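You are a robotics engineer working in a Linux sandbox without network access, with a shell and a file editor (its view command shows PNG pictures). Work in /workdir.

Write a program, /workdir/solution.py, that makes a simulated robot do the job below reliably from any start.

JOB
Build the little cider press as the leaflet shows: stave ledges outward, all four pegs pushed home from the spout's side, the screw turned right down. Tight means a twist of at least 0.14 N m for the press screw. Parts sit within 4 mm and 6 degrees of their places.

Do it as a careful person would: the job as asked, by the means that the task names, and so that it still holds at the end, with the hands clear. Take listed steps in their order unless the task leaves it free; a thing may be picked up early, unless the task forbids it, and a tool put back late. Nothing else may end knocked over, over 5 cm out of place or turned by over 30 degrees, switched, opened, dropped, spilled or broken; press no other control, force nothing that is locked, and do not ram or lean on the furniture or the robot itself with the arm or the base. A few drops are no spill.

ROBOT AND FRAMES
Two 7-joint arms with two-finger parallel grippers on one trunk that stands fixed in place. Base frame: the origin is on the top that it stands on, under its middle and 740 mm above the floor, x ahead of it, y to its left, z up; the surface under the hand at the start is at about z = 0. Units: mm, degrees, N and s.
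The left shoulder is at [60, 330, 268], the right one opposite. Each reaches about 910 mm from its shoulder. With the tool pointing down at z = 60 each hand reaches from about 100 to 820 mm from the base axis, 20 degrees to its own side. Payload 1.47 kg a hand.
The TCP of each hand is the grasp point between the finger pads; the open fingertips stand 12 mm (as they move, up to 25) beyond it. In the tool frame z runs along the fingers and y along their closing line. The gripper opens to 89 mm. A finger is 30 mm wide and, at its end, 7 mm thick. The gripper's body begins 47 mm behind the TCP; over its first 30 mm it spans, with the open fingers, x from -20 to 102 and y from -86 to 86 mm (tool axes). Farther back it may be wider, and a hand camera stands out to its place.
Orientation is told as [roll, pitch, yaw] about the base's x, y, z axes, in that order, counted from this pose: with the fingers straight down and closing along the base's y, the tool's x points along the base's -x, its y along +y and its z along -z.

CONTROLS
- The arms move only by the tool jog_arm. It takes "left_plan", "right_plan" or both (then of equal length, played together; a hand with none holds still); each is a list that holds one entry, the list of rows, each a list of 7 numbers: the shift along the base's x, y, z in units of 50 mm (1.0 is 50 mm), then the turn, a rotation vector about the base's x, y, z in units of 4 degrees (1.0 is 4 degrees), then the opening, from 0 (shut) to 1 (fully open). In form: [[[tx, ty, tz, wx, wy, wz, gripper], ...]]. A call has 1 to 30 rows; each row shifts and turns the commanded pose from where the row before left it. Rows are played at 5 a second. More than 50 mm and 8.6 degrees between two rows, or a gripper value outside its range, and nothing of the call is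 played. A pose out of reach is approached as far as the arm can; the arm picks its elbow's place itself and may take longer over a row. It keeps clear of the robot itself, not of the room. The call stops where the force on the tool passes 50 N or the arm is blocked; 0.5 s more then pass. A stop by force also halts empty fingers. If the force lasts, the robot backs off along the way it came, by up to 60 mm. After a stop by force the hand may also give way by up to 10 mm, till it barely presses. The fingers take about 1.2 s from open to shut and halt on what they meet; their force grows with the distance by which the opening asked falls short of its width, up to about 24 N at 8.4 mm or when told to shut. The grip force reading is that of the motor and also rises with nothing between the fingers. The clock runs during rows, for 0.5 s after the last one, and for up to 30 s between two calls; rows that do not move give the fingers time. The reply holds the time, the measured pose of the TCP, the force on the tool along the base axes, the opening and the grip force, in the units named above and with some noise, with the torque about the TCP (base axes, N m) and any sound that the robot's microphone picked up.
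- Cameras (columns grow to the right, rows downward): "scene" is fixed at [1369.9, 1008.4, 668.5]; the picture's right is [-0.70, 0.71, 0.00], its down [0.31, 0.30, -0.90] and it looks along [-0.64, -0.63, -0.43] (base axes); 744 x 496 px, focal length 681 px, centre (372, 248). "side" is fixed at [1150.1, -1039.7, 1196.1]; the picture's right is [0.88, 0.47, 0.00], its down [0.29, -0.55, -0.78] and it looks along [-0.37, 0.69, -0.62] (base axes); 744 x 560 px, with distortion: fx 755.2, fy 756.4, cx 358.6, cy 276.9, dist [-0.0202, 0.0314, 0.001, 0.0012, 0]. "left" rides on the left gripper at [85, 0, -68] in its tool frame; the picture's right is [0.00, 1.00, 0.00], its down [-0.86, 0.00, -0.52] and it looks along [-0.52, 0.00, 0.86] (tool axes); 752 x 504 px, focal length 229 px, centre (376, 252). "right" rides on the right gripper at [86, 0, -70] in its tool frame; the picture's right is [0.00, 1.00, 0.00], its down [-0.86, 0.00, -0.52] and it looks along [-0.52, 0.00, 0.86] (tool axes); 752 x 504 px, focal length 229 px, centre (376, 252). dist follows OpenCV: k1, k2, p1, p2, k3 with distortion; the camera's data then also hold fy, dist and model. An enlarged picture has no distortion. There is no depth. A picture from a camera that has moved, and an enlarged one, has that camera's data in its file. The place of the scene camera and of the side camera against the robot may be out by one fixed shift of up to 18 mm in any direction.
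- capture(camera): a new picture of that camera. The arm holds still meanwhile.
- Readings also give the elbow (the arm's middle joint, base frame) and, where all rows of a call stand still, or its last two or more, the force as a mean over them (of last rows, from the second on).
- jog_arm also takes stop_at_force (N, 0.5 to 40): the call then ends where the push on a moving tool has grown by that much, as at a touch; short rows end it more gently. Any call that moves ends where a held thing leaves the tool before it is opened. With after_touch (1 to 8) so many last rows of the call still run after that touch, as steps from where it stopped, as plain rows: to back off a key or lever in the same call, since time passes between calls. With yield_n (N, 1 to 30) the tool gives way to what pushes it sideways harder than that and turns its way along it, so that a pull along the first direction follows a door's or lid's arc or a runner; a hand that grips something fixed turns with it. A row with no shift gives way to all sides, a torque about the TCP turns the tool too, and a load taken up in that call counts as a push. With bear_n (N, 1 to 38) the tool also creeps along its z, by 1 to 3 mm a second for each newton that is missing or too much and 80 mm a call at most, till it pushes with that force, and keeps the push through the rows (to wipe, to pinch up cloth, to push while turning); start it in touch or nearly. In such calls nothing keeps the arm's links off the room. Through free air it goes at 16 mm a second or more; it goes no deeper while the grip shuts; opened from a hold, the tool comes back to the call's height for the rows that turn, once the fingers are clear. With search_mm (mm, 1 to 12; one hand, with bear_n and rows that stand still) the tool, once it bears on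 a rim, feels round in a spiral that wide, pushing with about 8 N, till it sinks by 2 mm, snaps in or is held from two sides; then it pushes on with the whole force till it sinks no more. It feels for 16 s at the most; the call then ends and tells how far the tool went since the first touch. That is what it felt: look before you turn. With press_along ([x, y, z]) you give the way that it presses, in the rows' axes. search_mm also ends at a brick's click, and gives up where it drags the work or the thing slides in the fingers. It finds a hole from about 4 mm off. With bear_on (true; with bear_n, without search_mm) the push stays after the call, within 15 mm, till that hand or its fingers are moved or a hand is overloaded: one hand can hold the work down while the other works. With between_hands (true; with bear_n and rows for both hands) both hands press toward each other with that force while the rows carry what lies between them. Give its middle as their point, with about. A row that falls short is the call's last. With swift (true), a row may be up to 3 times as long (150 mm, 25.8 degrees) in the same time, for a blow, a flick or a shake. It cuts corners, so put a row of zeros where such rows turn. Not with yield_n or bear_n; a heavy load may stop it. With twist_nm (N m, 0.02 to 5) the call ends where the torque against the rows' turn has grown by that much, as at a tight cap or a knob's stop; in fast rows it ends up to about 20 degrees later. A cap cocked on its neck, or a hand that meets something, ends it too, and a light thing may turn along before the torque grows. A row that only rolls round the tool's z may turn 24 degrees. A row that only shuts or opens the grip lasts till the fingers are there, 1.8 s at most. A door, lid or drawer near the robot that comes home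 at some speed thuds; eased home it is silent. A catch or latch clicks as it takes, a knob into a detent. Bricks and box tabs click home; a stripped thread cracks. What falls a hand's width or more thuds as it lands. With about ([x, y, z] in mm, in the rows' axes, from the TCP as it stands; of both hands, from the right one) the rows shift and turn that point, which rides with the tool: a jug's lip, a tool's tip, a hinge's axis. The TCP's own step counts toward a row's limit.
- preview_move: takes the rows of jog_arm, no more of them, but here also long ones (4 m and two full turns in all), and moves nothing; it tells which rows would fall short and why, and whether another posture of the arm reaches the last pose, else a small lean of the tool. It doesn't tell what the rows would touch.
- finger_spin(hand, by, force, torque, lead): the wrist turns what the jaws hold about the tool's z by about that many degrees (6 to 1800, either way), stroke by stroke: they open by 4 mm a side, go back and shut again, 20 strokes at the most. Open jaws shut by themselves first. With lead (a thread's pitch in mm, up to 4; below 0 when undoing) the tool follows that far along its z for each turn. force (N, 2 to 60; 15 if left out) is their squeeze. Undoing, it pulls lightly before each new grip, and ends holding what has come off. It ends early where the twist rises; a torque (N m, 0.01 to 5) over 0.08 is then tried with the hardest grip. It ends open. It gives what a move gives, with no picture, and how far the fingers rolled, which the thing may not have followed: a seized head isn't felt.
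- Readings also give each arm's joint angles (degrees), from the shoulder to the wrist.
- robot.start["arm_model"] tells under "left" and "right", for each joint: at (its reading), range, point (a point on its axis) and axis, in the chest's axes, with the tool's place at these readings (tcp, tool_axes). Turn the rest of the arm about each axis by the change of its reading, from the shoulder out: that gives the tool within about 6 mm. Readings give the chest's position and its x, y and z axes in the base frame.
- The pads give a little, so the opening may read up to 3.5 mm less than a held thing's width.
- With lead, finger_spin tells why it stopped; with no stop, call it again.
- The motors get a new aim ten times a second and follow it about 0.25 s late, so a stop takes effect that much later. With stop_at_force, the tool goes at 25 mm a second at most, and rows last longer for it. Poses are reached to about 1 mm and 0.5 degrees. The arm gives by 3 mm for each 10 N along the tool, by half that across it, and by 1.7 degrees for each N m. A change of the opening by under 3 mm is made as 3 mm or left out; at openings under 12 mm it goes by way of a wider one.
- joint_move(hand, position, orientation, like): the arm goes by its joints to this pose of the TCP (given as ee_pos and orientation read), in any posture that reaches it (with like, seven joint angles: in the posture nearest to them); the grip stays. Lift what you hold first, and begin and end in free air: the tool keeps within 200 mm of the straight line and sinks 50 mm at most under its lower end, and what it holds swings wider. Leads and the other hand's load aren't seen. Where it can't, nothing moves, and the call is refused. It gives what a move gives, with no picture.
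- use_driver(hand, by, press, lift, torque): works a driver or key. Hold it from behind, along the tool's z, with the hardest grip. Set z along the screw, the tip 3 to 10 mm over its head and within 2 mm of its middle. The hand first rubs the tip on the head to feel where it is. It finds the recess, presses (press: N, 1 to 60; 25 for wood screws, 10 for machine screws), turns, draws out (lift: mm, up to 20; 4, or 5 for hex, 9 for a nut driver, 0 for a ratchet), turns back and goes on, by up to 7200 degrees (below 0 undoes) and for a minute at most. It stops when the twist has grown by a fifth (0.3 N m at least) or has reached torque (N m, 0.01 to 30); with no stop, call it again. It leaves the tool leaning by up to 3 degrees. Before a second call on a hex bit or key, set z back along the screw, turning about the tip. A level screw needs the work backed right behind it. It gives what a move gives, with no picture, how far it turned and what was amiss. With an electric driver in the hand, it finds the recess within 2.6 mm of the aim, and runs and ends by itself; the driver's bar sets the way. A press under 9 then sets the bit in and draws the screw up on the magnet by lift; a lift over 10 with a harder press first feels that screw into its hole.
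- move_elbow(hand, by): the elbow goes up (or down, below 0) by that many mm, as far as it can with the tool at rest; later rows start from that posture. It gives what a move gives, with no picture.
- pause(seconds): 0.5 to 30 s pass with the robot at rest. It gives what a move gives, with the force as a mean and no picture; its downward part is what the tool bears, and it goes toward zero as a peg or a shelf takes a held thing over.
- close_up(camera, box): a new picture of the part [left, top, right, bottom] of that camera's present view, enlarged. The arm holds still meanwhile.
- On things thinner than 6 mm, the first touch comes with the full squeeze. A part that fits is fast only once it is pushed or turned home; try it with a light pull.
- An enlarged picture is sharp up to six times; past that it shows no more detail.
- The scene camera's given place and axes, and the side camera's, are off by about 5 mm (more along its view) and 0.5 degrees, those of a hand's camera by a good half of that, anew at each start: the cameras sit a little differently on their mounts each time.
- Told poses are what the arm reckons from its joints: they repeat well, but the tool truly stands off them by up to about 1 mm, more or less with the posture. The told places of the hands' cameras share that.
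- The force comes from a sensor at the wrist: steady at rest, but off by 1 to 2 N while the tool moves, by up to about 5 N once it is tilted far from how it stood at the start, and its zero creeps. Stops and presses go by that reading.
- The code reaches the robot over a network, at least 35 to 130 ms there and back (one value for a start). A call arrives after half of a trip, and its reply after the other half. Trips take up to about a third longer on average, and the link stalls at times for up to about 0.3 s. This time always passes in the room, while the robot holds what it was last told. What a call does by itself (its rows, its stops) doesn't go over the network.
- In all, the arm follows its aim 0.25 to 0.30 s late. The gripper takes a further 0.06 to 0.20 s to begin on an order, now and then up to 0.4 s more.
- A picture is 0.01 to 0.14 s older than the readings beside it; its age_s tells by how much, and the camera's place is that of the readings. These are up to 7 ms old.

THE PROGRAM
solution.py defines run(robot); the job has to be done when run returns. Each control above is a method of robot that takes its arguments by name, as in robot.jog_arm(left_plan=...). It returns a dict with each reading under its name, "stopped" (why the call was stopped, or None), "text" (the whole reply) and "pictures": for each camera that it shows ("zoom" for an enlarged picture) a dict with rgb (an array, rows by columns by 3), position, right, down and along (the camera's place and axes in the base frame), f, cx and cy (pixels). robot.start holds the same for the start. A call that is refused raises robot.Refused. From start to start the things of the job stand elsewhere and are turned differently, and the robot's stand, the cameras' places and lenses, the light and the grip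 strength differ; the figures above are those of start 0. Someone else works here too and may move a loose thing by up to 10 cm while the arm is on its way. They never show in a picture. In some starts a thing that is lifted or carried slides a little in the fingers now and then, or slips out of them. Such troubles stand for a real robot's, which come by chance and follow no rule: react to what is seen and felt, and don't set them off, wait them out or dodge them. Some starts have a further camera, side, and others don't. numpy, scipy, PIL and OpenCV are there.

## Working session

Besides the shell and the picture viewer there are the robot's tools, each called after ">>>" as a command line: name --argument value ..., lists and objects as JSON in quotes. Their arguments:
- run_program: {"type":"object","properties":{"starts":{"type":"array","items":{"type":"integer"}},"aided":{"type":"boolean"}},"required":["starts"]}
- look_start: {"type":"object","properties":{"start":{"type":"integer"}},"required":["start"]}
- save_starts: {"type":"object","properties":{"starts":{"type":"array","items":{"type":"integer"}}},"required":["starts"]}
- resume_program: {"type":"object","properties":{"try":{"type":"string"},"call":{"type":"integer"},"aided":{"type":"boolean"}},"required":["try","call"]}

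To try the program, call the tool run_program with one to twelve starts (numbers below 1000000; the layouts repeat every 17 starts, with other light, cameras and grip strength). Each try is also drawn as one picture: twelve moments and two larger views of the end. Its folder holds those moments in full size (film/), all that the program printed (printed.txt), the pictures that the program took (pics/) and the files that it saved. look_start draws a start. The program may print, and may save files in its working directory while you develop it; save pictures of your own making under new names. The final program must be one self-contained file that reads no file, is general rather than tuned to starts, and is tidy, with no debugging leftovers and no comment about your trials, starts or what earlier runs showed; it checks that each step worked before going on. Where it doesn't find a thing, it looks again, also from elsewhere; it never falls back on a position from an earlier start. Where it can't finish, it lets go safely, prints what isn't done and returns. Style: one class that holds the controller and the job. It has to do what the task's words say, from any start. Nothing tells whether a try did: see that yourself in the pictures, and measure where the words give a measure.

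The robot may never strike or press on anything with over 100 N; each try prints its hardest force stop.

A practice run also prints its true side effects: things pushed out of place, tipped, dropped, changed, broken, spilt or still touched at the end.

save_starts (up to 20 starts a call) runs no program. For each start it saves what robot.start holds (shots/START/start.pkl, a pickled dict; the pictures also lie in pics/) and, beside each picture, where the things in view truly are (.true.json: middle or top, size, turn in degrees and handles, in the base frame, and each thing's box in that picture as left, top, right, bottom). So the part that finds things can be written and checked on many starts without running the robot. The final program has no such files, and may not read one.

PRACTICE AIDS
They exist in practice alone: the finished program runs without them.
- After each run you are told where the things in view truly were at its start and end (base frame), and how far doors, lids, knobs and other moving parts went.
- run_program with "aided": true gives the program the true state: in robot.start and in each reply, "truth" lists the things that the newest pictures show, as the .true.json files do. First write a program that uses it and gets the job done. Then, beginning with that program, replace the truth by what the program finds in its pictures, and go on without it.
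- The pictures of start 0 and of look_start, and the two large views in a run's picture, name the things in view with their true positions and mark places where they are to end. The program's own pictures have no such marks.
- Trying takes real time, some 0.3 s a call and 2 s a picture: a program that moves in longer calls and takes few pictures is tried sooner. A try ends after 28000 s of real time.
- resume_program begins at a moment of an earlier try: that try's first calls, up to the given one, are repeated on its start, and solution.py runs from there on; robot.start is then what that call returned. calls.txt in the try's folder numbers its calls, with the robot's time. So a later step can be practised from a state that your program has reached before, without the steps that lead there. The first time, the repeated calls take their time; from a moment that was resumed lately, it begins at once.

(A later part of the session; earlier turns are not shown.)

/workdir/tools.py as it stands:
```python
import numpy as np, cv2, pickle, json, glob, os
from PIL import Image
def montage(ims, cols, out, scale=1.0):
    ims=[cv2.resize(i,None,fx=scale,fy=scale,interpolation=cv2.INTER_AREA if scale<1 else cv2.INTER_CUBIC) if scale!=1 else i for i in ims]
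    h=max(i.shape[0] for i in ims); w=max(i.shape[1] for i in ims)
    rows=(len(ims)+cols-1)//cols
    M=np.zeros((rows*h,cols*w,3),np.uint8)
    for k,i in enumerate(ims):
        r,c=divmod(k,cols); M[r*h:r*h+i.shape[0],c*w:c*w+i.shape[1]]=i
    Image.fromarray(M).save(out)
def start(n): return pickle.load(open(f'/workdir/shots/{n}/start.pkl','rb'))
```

View /workdir/tmp/m1.png

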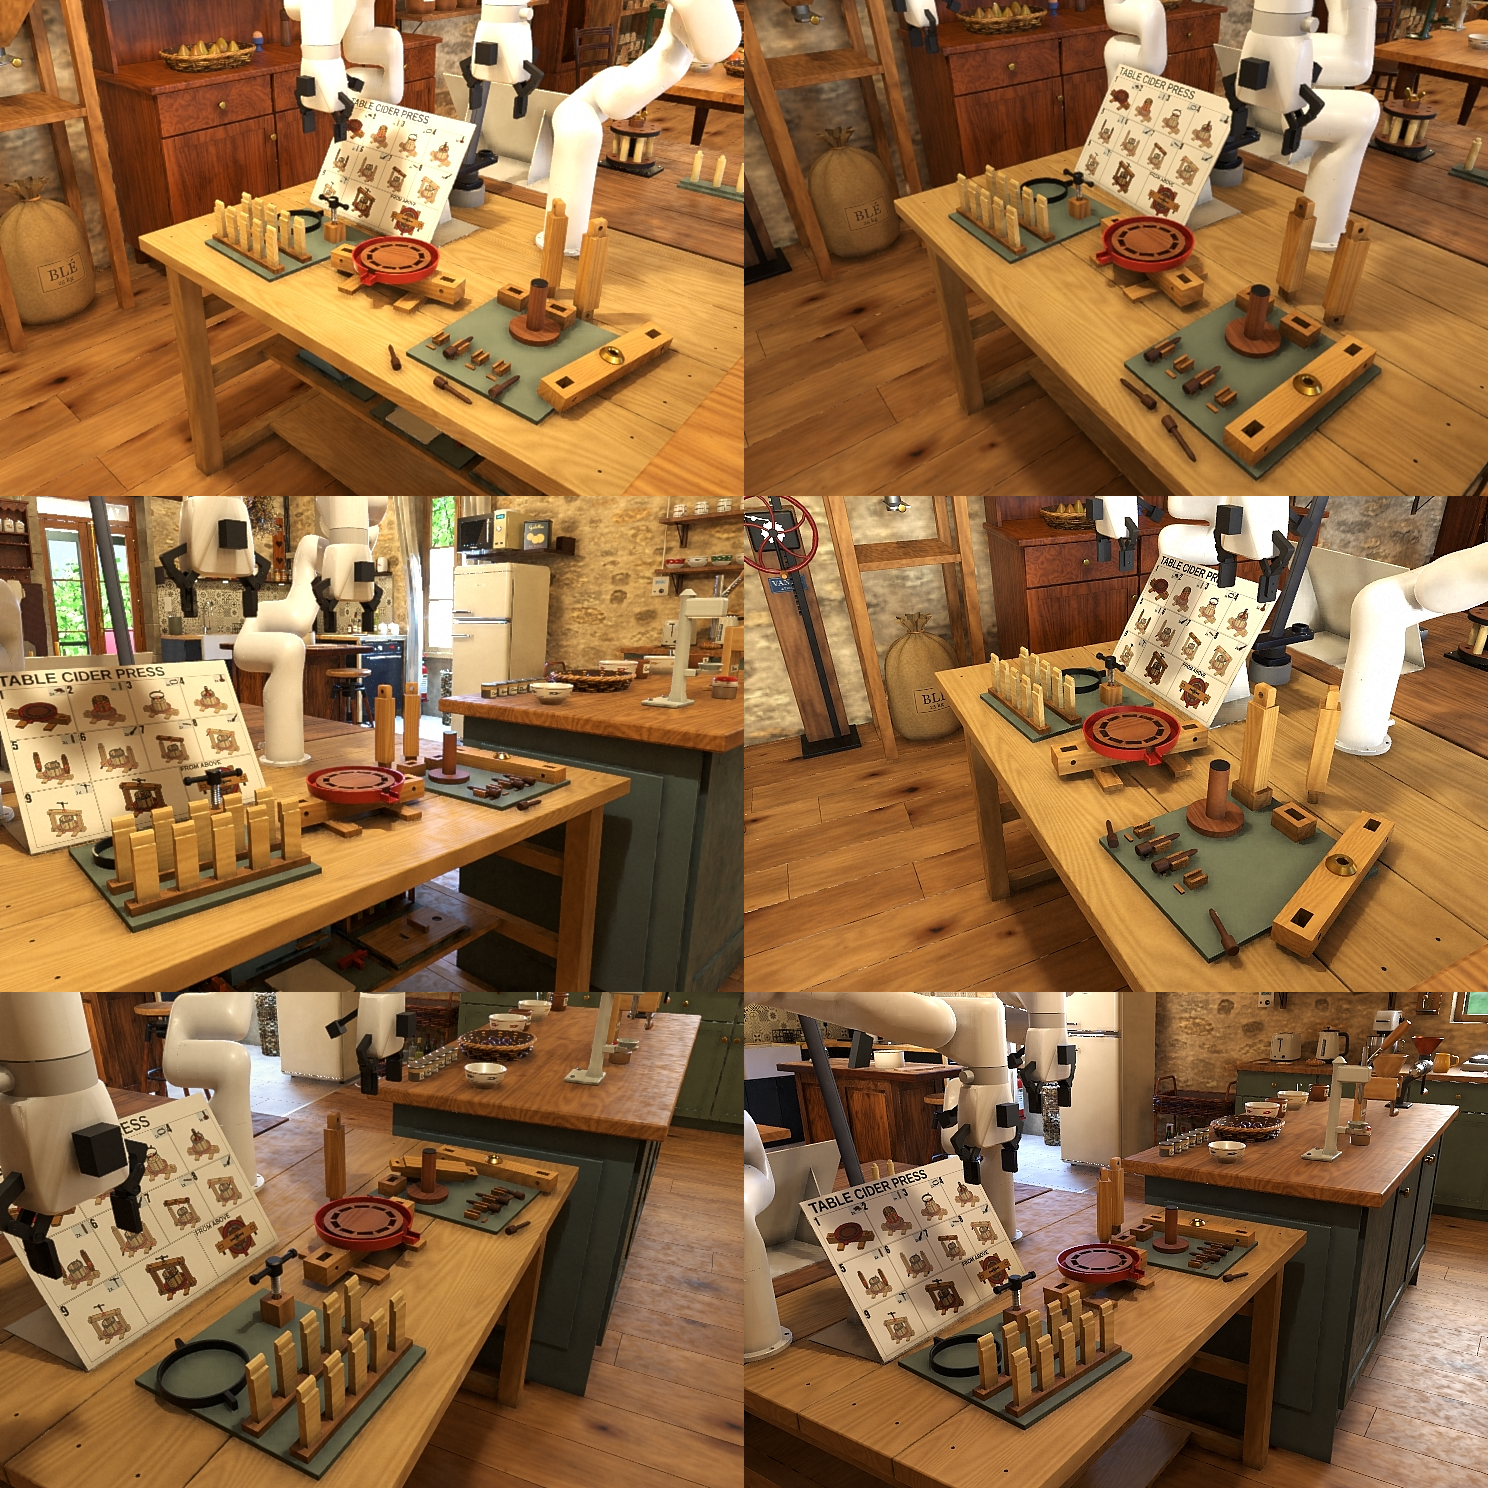

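View /workdir/tmp/m2.png

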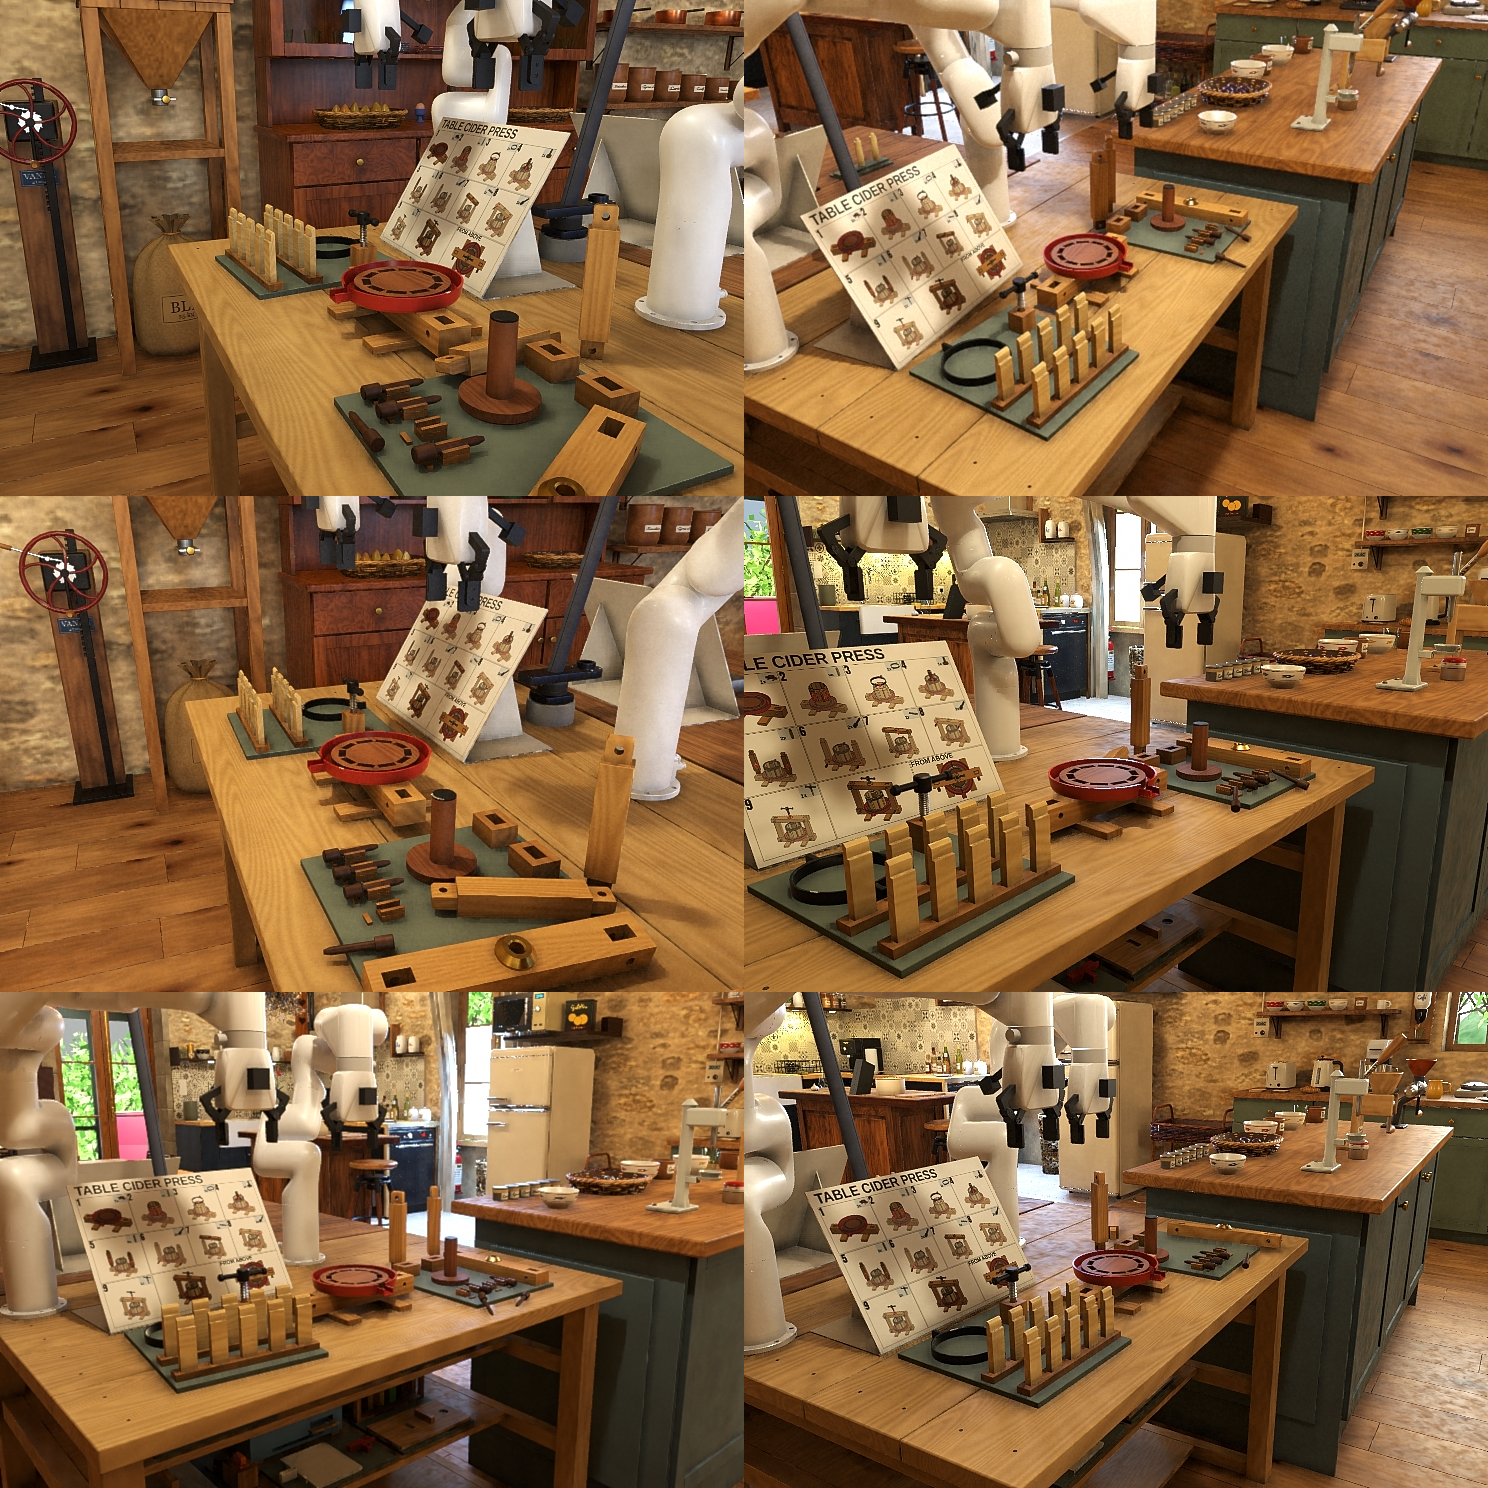

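View /workdir/tmp/m3.png

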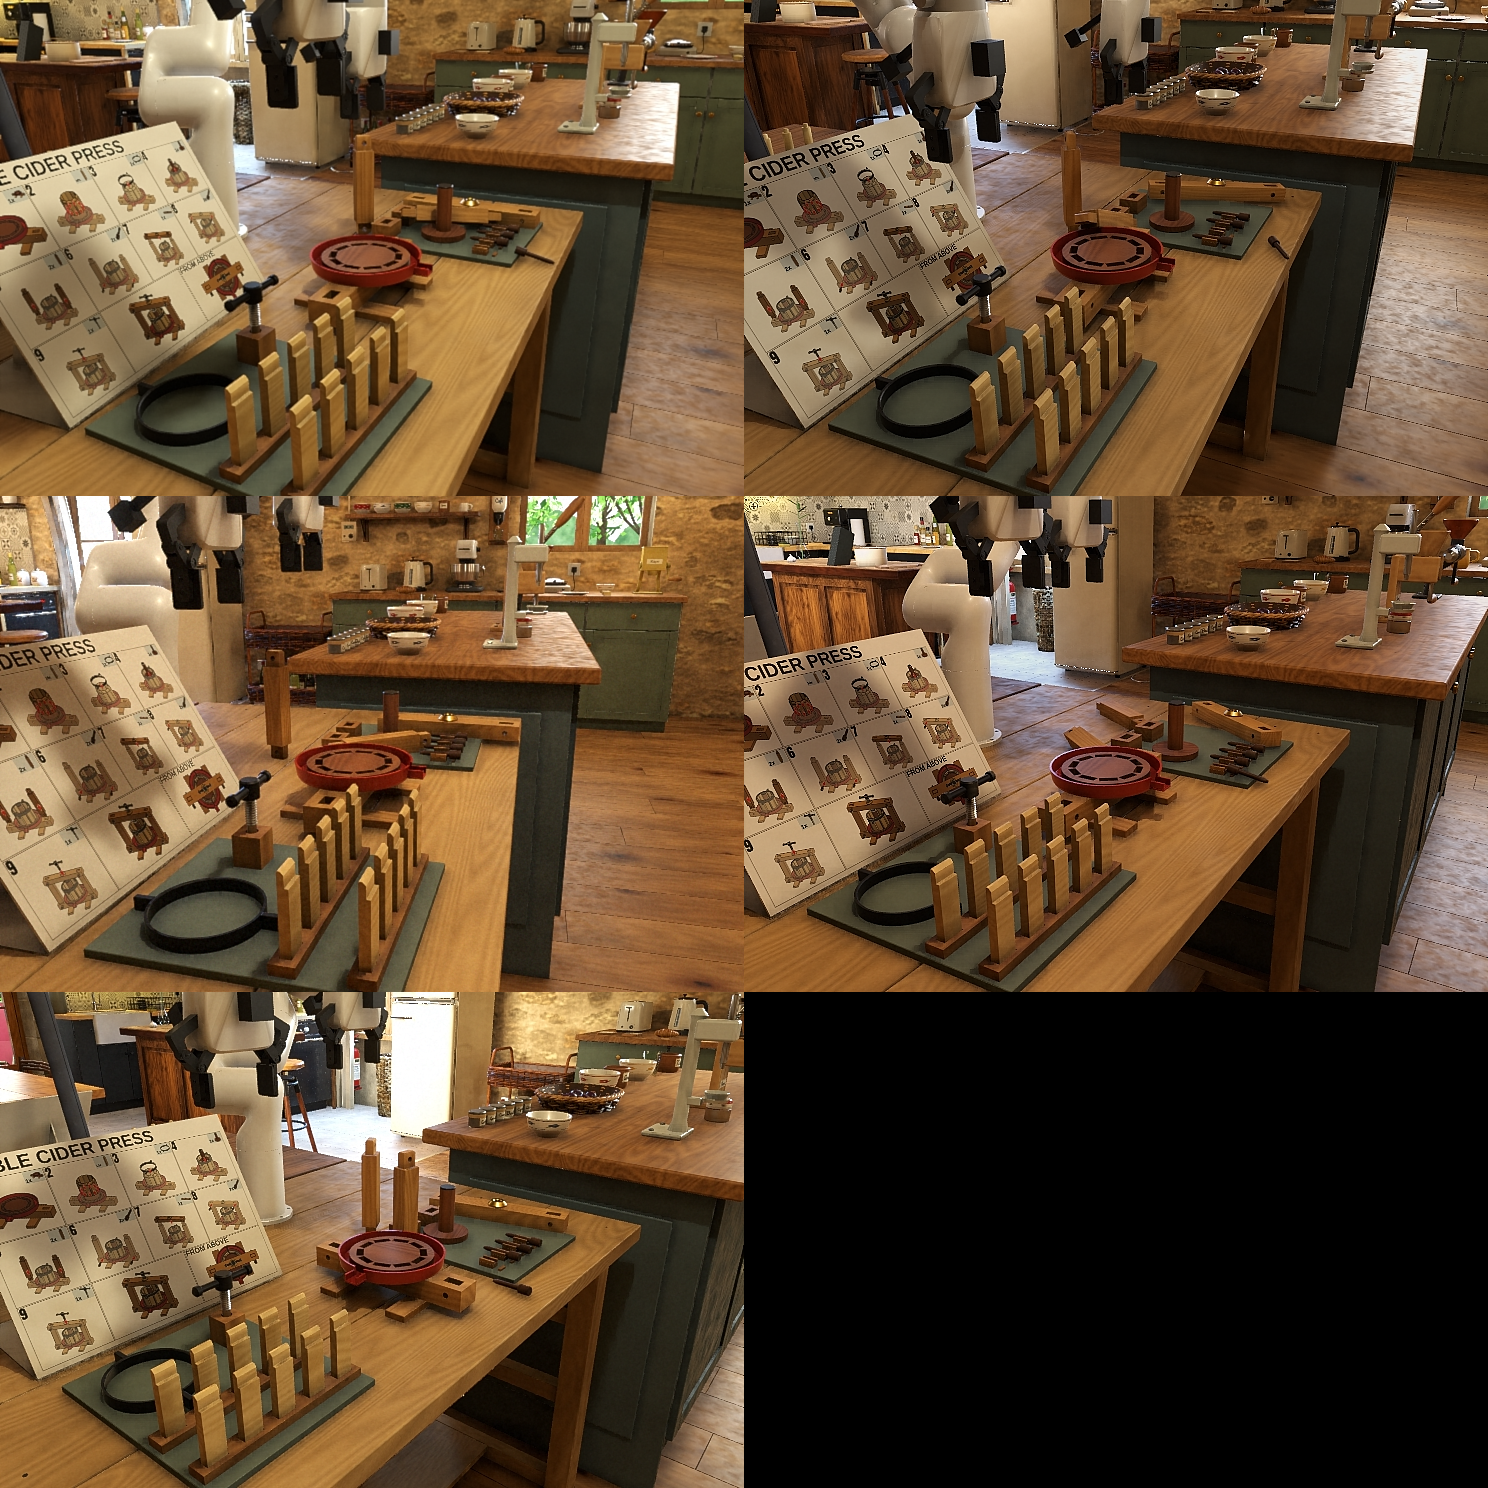

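```bash
cd /workdir; cat > solution.py <<'E'
import numpy as np, json
from PIL import Image
def run(robot):
    print(robot.start.keys())
    print(json.dumps(robot.start.get('truth'))[:6000])
    print([a for a in dir(robot) if not a.startswith('_')])
    r=robot.close_up(camera='scene', box=[0,120,280,400])
    print(r['text']); print(r.keys()); print({k:v for k,v in r['pictures']['zoom'].items() if k!='rgb'}, r['pictures']['zoom']['rgb'].shape)
    for b in ([0,170,140,290],[120,130,260,250],[0,250,140,390],[120,220,280,350],[300,130,600,330],[310,220,480,340],[60,260,260,420],[130,330,370,490]):
        r=robot.close_up(camera='scene', box=b)
        print(r['clock'], r['pictures']['zoom']['rgb'].shape,r['pictures']['zoom']['f'])
    r=robot.capture(camera='left'); print(r['text'], r['pictures'].keys())
    r=robot.jog_arm(left_plan=[[[0,0,0.2,0,0,0,1]]]); print(r['text'], r['pictures'].keys(), r.keys())
E
```

```text
(no output)
```

>>> run_program --starts '[16]' --aided true

```text
start 16: the program crashed; ended at 0 s after 2 calls; force stops 0; side effects: none; picture: runs/002_start16/film.png
truly, at the start (base frame, mm): press bed middle [493.0, 216.0, 36.0], turned 2.0 degrees; basket stave middle [615.0, -231.0, 58.0], turned 1.0 degrees; basket stave middle [614.0, -181.0, 58.0], turned 1.0 degrees; basket stave middle [614.0, -131.0, 58.0], turned 1.0 degrees; basket stave middle [613.0, -81.0, 58.0], turned 1.0 degrees; basket stave middle [613.0, -31.0, 58.0], turned 1.0 degrees; basket stave middle [543.0, -232.0, 58.0], turned 1.0 degrees; basket stave middle [542.0, -182.0, 58.0], turned 1.0 degrees; basket stave middle [542.0, -132.0, 58.0], turned 1.0 degrees; basket stave middle [541.0, -82.0, 58.0], turned 1.0 degrees; basket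 stave middle [541.0, -32.0, 58.0], turned 1.0 degrees; iron hoop middle [434.0, -188.0, 18.0], turned 91.0 degrees; pressing plate middle [447.0, 461.0, 62.0], turned 108.0 degrees; oak upright middle [429.0, 350.0, 101.0], turned 82.0 degrees; oak upright middle [321.0, 382.0, 101.0], turned -62.0 degrees; dark peg middle [648.0, 355.0, 6.0], turned -105.0 degrees
truly, at the end (base frame, mm): press bed middle [493.0, 216.0, 36.0], turned 2.0 degrees; basket stave middle [615.0, -231.0, 58.0], turned 1.0 degrees; basket stave middle [614.0, -181.0, 58.0], turned 1.0 degrees; basket stave middle [614.0, -131.0, 58.0], turned 1.0 degrees; basket stave middle [613.0, -81.0, 58.0], turned 1.0 degrees; basket stave middle [613.0, -31.0, 58.0], turned 1.0 degrees; basket stave middle [543.0, -232.0, 58.0], turned 1.0 degrees; basket stave middle [542.0, -182.0, 58.0], turned 1.0 degrees; basket stave middle [542.0, -132.0, 58.0], turned 1.0 degrees; basket stave middle [541.0, -82.0, 58.0], turned 1.0 degrees; basket stave middle [541.0, -32.0, 58.0], turned 1.0 degrees; iron hoop middle [434.0, -188.0, 18.0], turned 91.0 degrees; pressing plate middle [447.0, 461.0, 62.0], turned 108.0 degrees; oak upright middle [429.0, 350.0, 101.0], turned 82.0 degrees; oak upright middle [321.0, 382.0, 101.0], turned -62.0 degrees; dark peg middle [648.0, 355.0, 6.0], turned -105.0 degrees
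.0]}, {"name": "basket stave", "centre": [613.0, -81.0, 58.0], "size": [11.0, 27.0, 96.0], "yaw": 1.0, "tilt": 0, "foot_top_z": [10.0, 106.0]}, {"name": "basket stave", "centre": [613.0, -31.0, 58.0], "size": [11.0, 27.0, 96.0], "yaw": 1.0, "tilt": 0, "foot_top_z": [10.0, 106.0]}, {"name": "basket stave", "centre": [543.0, -232.0, 58.0], "size": [11.0, 27.0, 96.0], "yaw": 1.0, "tilt": 0, "foot_top_z": [10.0, 106.0]}, {"name": "basket stave", "centre": [542.0, -182.0, 58.0], "size": [11.0, 27.0, 96.0], "yaw": 1.0, "tilt": 0, "foot_top_z": [10.0, 106.0]}, {"name": "basket stave", "centre": [542.0, -132.0, 58.0], "size": [11.0, 27.0, 96.0], "yaw": 1.0, "tilt": 0, "foot_top_z": [10.0, 106.0]}, {"name": "basket stave", "centre": [541.0, -82.0, 58.0], "size": [11.0, 27.0, 96.0], "yaw": 1.0, "tilt": 0, "foot_top_z": [10.0, 106.0]}, {"name": "basket stave", "centre": [541.0, -32.0, 58.0], "size": [11.0, 27.0, 96.0], "yaw": 1.0, "tilt": 0, "foot_top_z": [10.0, 106.0]}, {"name": "iron hoop", "centre": [434.0, -188.0, 18.0], "size": [118.0, 164.0, 16.0], "yaw": 91.0, "tilt": 0, "foot_top_z": [10.0, 26.0]}, {"name": "pressing plate", "centre": [447.0, 461.0, 62.0], "size": [88.0, 88.0, 104.0], "yaw": 108.0, "tilt": 0, "foot_top_z": [10.0, 114.0]}, {"name": "oak upright", "centre": [429.0, 350.0, 101.0], "size": [36.0, 30.0, 202.0], "yaw": 82.0, "tilt": 0, "foot_top_z": [0.0, 202.0]}, {"name": "oak upright", "centre": [321.0, 382.0, 101.0], "size": [36.0, 30.0, 202.0], "yaw": -62.0, "tilt": 0, "foot_top_z": [0.0, 202.0]}, {"name": "dark peg", "centre": [648.0, 355.0, 6.0], "size": [15.0, 73.0, 15.0], "yaw": -105.0, "tilt": 120, "foot_top_z": [-7.0, 20.0]}]
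['Refused', 'start']
1.77 times; it has an f, cx and cy of its own
dict_keys(['stopped', 'text', '1.77 times; it has an f, cx and cy of its own', 'truth', 'pictures'])
{'position': array([1076.2, -551.2,  490.1]), 'right': array([0.7739, 0.6334, 0.    ]), 'down': array([ 0.2422, -0.2959, -0.924 ]), 'along': array([-0.5852,  0.715 , -0.3824]), 'f': 1130.5, 'cx': 659.0, 'cy': 226.7, 'age_s': 0.028} (496, 744, 3)
Traceback (most recent call last):
  File "solution.py", line 11, in run
    print(r['clock'], r['pictures']['zoom']['rgb'].shape,r['pictures']['zoom']['f'])
          ~^^^^^^^^^
KeyError: 'clock'
```

```bash
cd /workdir; cat > solution.py <<'E'
import numpy as np, json
from PIL import Image
def run(robot):
    for b in ([0,160,120,240],[90,140,210,220],[160,130,280,210],[0,230,120,310],[90,210,210,290],[170,190,290,270],[20,290,140,370],[110,270,230,350],[185,240,305,320],[340,130,600,330],[310,220,490,340],[60,280,280,430],[130,330,370,490]):
        r=robot.close_up(camera='scene', box=b)
        print(r['pictures']['zoom']['rgb'].shape,r['pictures']['zoom']['f'])
    r=robot.capture(camera='left'); print(r['text'], r['pictures'].keys(), list(r.keys()))
    r=robot.jog_arm(left_plan=[[[0,0,0.2,0,0,0,1]]]); print(r['text'], r['pictures'].keys(), list(r.keys()))
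    r=robot.preview_move(left_plan=[[[0,0,0.2,0,0,0,1],[0,0,0,0,0,40,1],[12,0,0,0,0,0,1]]]); print(r['text'], r['pictures'].keys(), list(r.keys()))
    r=robot.pause(seconds=0.5); print(r['text'], list(r.keys()))
E
```

```text
(no output)
```

>>> run_program --starts '[16]'

```text
start 16: the program ran to its end; ended at 3 s after 17 calls; force stops 0; side effects: none; picture: runs/003_start16/film.png
truly, at the start (base frame, mm): press bed middle [493.0, 216.0, 36.0], turned 2.0 degrees; basket stave middle [615.0, -231.0, 58.0], turned 1.0 degrees; basket stave middle [614.0, -181.0, 58.0], turned 1.0 degrees; basket stave middle [614.0, -131.0, 58.0], turned 1.0 degrees; basket stave middle [613.0, -81.0, 58.0], turned 1.0 degrees; basket stave middle [613.0, -31.0, 58.0], turned 1.0 degrees; basket stave middle [543.0, -232.0, 58.0], turned 1.0 degrees; basket stave middle [542.0, -182.0, 58.0], turned 1.0 degrees; basket stave middle [542.0, -132.0, 58.0], turned 1.0 degrees; basket stave middle [541.0, -82.0, 58.0], turned 1.0 degrees; basket stave middle [541.0, -32.0, 58.0], turned 1.0 degrees; iron hoop middle [434.0, -188.0, 18.0], turned 91.0 degrees; pressing plate middle [447.0, 461.0, 62.0], turned 108.0 degrees; oak upright middle [429.0, 350.0, 101.0], turned 82.0 degrees; oak upright middle [321.0, 382.0, 101.0], turned -62.0 degrees; dark peg middle [648.0, 355.0, 6.0], turned -105.0 degrees
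truly, at the end (base frame, mm): press bed middle [493.0, 216.0, 36.0], turned 2.0 degrees; basket stave middle [615.0, -231.0, 58.0], turned 1.0 degrees; basket stave middle [614.0, -181.0, 58.0], turned 1.0 degrees; basket stave middle [614.0, -131.0, 58.0], turned 1.0 degrees; basket stave middle [613.0, -81.0, 58.0], turned 1.0 degrees; basket stave middle [613.0, -31.0, 58.0], turned 1.0 degrees; basket stave middle [543.0, -232.0, 58.0], turned 1.0 degrees; basket stave middle [542.0, -182.0, 58.0], turned 1.0 degrees; basket stave middle [542.0, -132.0, 58.0], turned 1.0 degrees; basket stave middle [541.0, -82.0, 58.0], turned 1.0 degrees; basket stave middle [541.0, -32.0, 58.0], turned 1.0 degrees; iron hoop middle [434.0, -188.0, 18.0], turned 91.0 degrees; pressing plate middle [447.0, 461.0, 62.0], turned 108.0 degrees; oak upright middle [429.0, 350.0, 101.0], turned 82.0 degrees; oak upright middle [321.0, 382.0, 101.0], turned -62.0 degrees; dark peg middle [648.0, 355.0, 6.0], turned -105.0 degrees
ation: [-0.1, -0.1, 0.1]
left_ft_force: [0.0, 0.1, 0.4]
left_ft_torque: [-0.01, 0.0, -0.01]
left_finger_gap: 88.9
left_grasp_force: 0.1
left_joint angles: [63.0, -49.4, -33.5, 124.3, -25.1, 98.9, -144.4]
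left_elbow: [-2.0, 516.0, 491.9]
right_ee_pos: [460.9, -39.1, 359.1]
right_orientation: [0.0, 0.0, 0.0]
right_ft_force: [0.0, 0.0, 0.1]
right_ft_torque: [0.0, 0.0, 0.0]
right_finger_gap: 88.9
right_grasp_force: 0.1
right_joint angles: [27.3, 3.8, 9.1, 91.0, -0.6, 85.3, -143.6]
right_elbow: [118.9, -290.0, 557.0]
left joints allow a turn about the tool's z of: [90.0, -360.0]
chest position: [-0.0, 0.1, 268.0]
chest axes: [[1.0, 0.0, 0.0], [0.0, 1.0, 0.0], [0.0, 0.0, 1.0]] dict_keys([]) ['stopped', 'text', 'clock', 'left_ee_pos', 'left_orientation', 'left_ft_force', 'left_ft_torque', 'left_finger_gap', 'left_grasp_force', 'left_joint angles', 'left_elbow', 'right_ee_pos', 'right_orientation', 'right_ft_force', 'right_ft_torque', 'right_finger_gap', 'right_grasp_force', 'right_joint angles', 'right_elbow', "left joints allow a turn about the tool's z of", 'chest position', 'chest axes', 'pictures']
left hand would fall short: row 3 (row 3: the arm is stretched; short by 268.0 mm and 0.0 degrees; no clear posture reaches the last pose from here) dict_keys([]) ['stopped', 'text', 'left hand would fall short', 'pictures']
clock: 2.8
left_ee_pos: [345.8, 308.4, 368.4]
left_orientation: [-0.1, -0.1, 0.1]
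left_ft_force: [0.1, 0.4, -0.1]
left_mean force: [0.27, 0.29, 0.03]
left_ft_torque: [-0.07, 0.01, -0.01]
left_finger_gap: 88.9
left_grasp_force: 0.0
left_joint angles: [63.0, -49.4, -33.5, 124.2, -25.1, 98.9, -144.4]
left_elbow: [-2.0, 516.0, 491.9]
right_ee_pos: [460.9, -39.1, 359.1]
right_orientation: [0.0, 0.0, 0.0]
right_ft_force: [0.1, 0.0, 0.0]
right_mean force: [-0.03, -0.02, -0.04]
right_ft_torque: [0.01, 0.02, 0.0]
right_finger_gap: 88.9
right_grasp_force: 0.0
right_joint angles: [27.3, 3.8, 9.1, 91.0, -0.6, 85.3, -143.6]
right_elbow: [118.9, -290.0, 557.0]
chest position: [-0.0, 0.1, 268.0]
chest axes: [[1.0, 0.0, 0.0], [0.0, 1.0, 0.0], [0.0, 0.0, 1.0]] ['stopped', 'text', 'clock', 'left_ee_pos', 'left_orientation', 'left_ft_force', 'left_mean force', 'left_ft_torque', 'left_finger_gap', 'left_grasp_force', 'left_joint angles', 'left_elbow', 'right_ee_pos', 'right_orientation', 'right_ft_force', 'right_mean force', 'right_ft_torque', 'right_finger_gap', 'right_grasp_force', 'right_joint angles', 'right_elbow', 'chest position', 'chest axes', 'pictures']
```

```bash
cd /workdir; ls runs/003_start16 runs/003_start16/pics runs/003_start16/film; cat runs/003_start16/calls.txt; head -c 1500 runs/003_start16/printed.txt; python3 - <<'E'
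from tools import *
fs=sorted(glob.glob('runs/003_start16/pics/*zoom*.png'))
ims=[np.array(Image.open(f).convert('RGB')) for f in fs]
montage(ims[:6],2,'tmp/m1.png');montage(ims[6:12],2,'tmp/m2.png')
E
```

```text
runs/003_start16:
calls.txt
film
film.png
pics
printed.txt
solution.py

runs/003_start16/film:
00_0s.png
01_0s.png
02_0s.png
03_0s.png
04_0s.png
05_0s.png
06_3s.png
07_3s.png
08_3s.png
09_3s.png
10_3s.png
11_3s.png

runs/003_start16/pics:
000_left.json
000_left.png
000_right.json
000_right.png
000_scene.json
000_scene.png
000_side.json
000_side.png
001_zoom.json
001_zoom.png
002_zoom.json
002_zoom.png
003_zoom.json
003_zoom.png
004_zoom.json
004_zoom.png
005_zoom.json
005_zoom.png
006_zoom.json
006_zoom.png
007_zoom.json
007_zoom.png
008_zoom.json
008_zoom.png
009_zoom.json
009_zoom.png
010_zoom.json
010_zoom.png
011_zoom.json
011_zoom.png
012_zoom.json
012_zoom.png
013_zoom.json
013_zoom.png
014_left.json
014_left.png
1 0.1 s close_up
2 0.1 s close_up
3 0.2 s close_up
4 0.2 s close_up
5 0.3 s close_up
6 0.4 s close_up
7 0.4 s close_up
8 0.5 s close_up
9 0.6 s close_up
10 0.6 s close_up
11 0.7 s close_up
12 0.8 s close_up
13 0.8 s close_up
14 0.9 s capture
15 1.7 s jog_arm
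16 1.7 s preview_move
17 2.8 s pause
(496, 744, 3) 3956.9
(496, 744, 3) 3956.9
(496, 744, 3) 3956.9
(496, 744, 3) 3956.9
(496, 744, 3) 3956.9
(496, 744, 3) 3956.9
(496, 744, 3) 3956.9
(496, 744, 3) 3956.9
(496, 744, 3) 3956.9
(496, 744, 3) 1582.8
(496, 744, 3) 2637.9
(496, 744, 3) 2110.3
(496, 744, 3) 1978.5
taken dict_keys(['left']) ['stopped', 'text', 'taken', 'pictures']
clock: 1.7
left_ee_pos: [345.8, 308.4, 368.4]
left_orientation: [-0.1, -0.1, 0.1]
left_ft_force: [0.0, 0.1, 0.4]
left_ft_torque: [-0.01, 0.0, -0.01]
left_finger_gap: 88.9
left_grasp_force: 0.1
left_joint angles: [63.0, -49.4, -33.5, 124.3, -25.1, 98.9, -144.4]
left_elbow: [-2.0, 516.0, 491.9]
right_ee_pos: [460.9, -39.1, 359.1]
right_orientation: [0.0, 0.0, 0.0]
right_ft_force: [0.0, 0.0, 0.1]
right_ft_torque: [0.0, 0.0, 0.0]
right_finger_gap: 88.9
right_grasp_force: 0.1
right_joint angles: [27.3, 3.8, 9.1, 91.0, -0.6, 85.3, -143.6]
right_elbow: [118.9, -290.0, 557.0]
left joints allow a turn about the tool's z of: [90.0, -360.0]
chest position: [-0.0, 0.1, 268.0]
chest axes: [[1.0, 0.0, 0.0], [0.0, 1.0, 0.0], [0.0, 0.0, 1.0]] dict_keys([]) ['stopped', 'text', 'clock', 'left_ee_pos', 'left_orientation', 'left_ft_force', 'left_ft_torque', 'left_finger_gap', 'left_grasp_force', 'left_joint angles', 'left_elbow', 'right_ee_pos', 'right_orientation', 'right_ft_force', 'right_ft_torque', 'right_finger_gap', 'right_grasp_force', 'right_joint angles', 'right_elbow', "left joints allow a turn about the tool's z of", 'chest position', 'chest axes', 'p
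```

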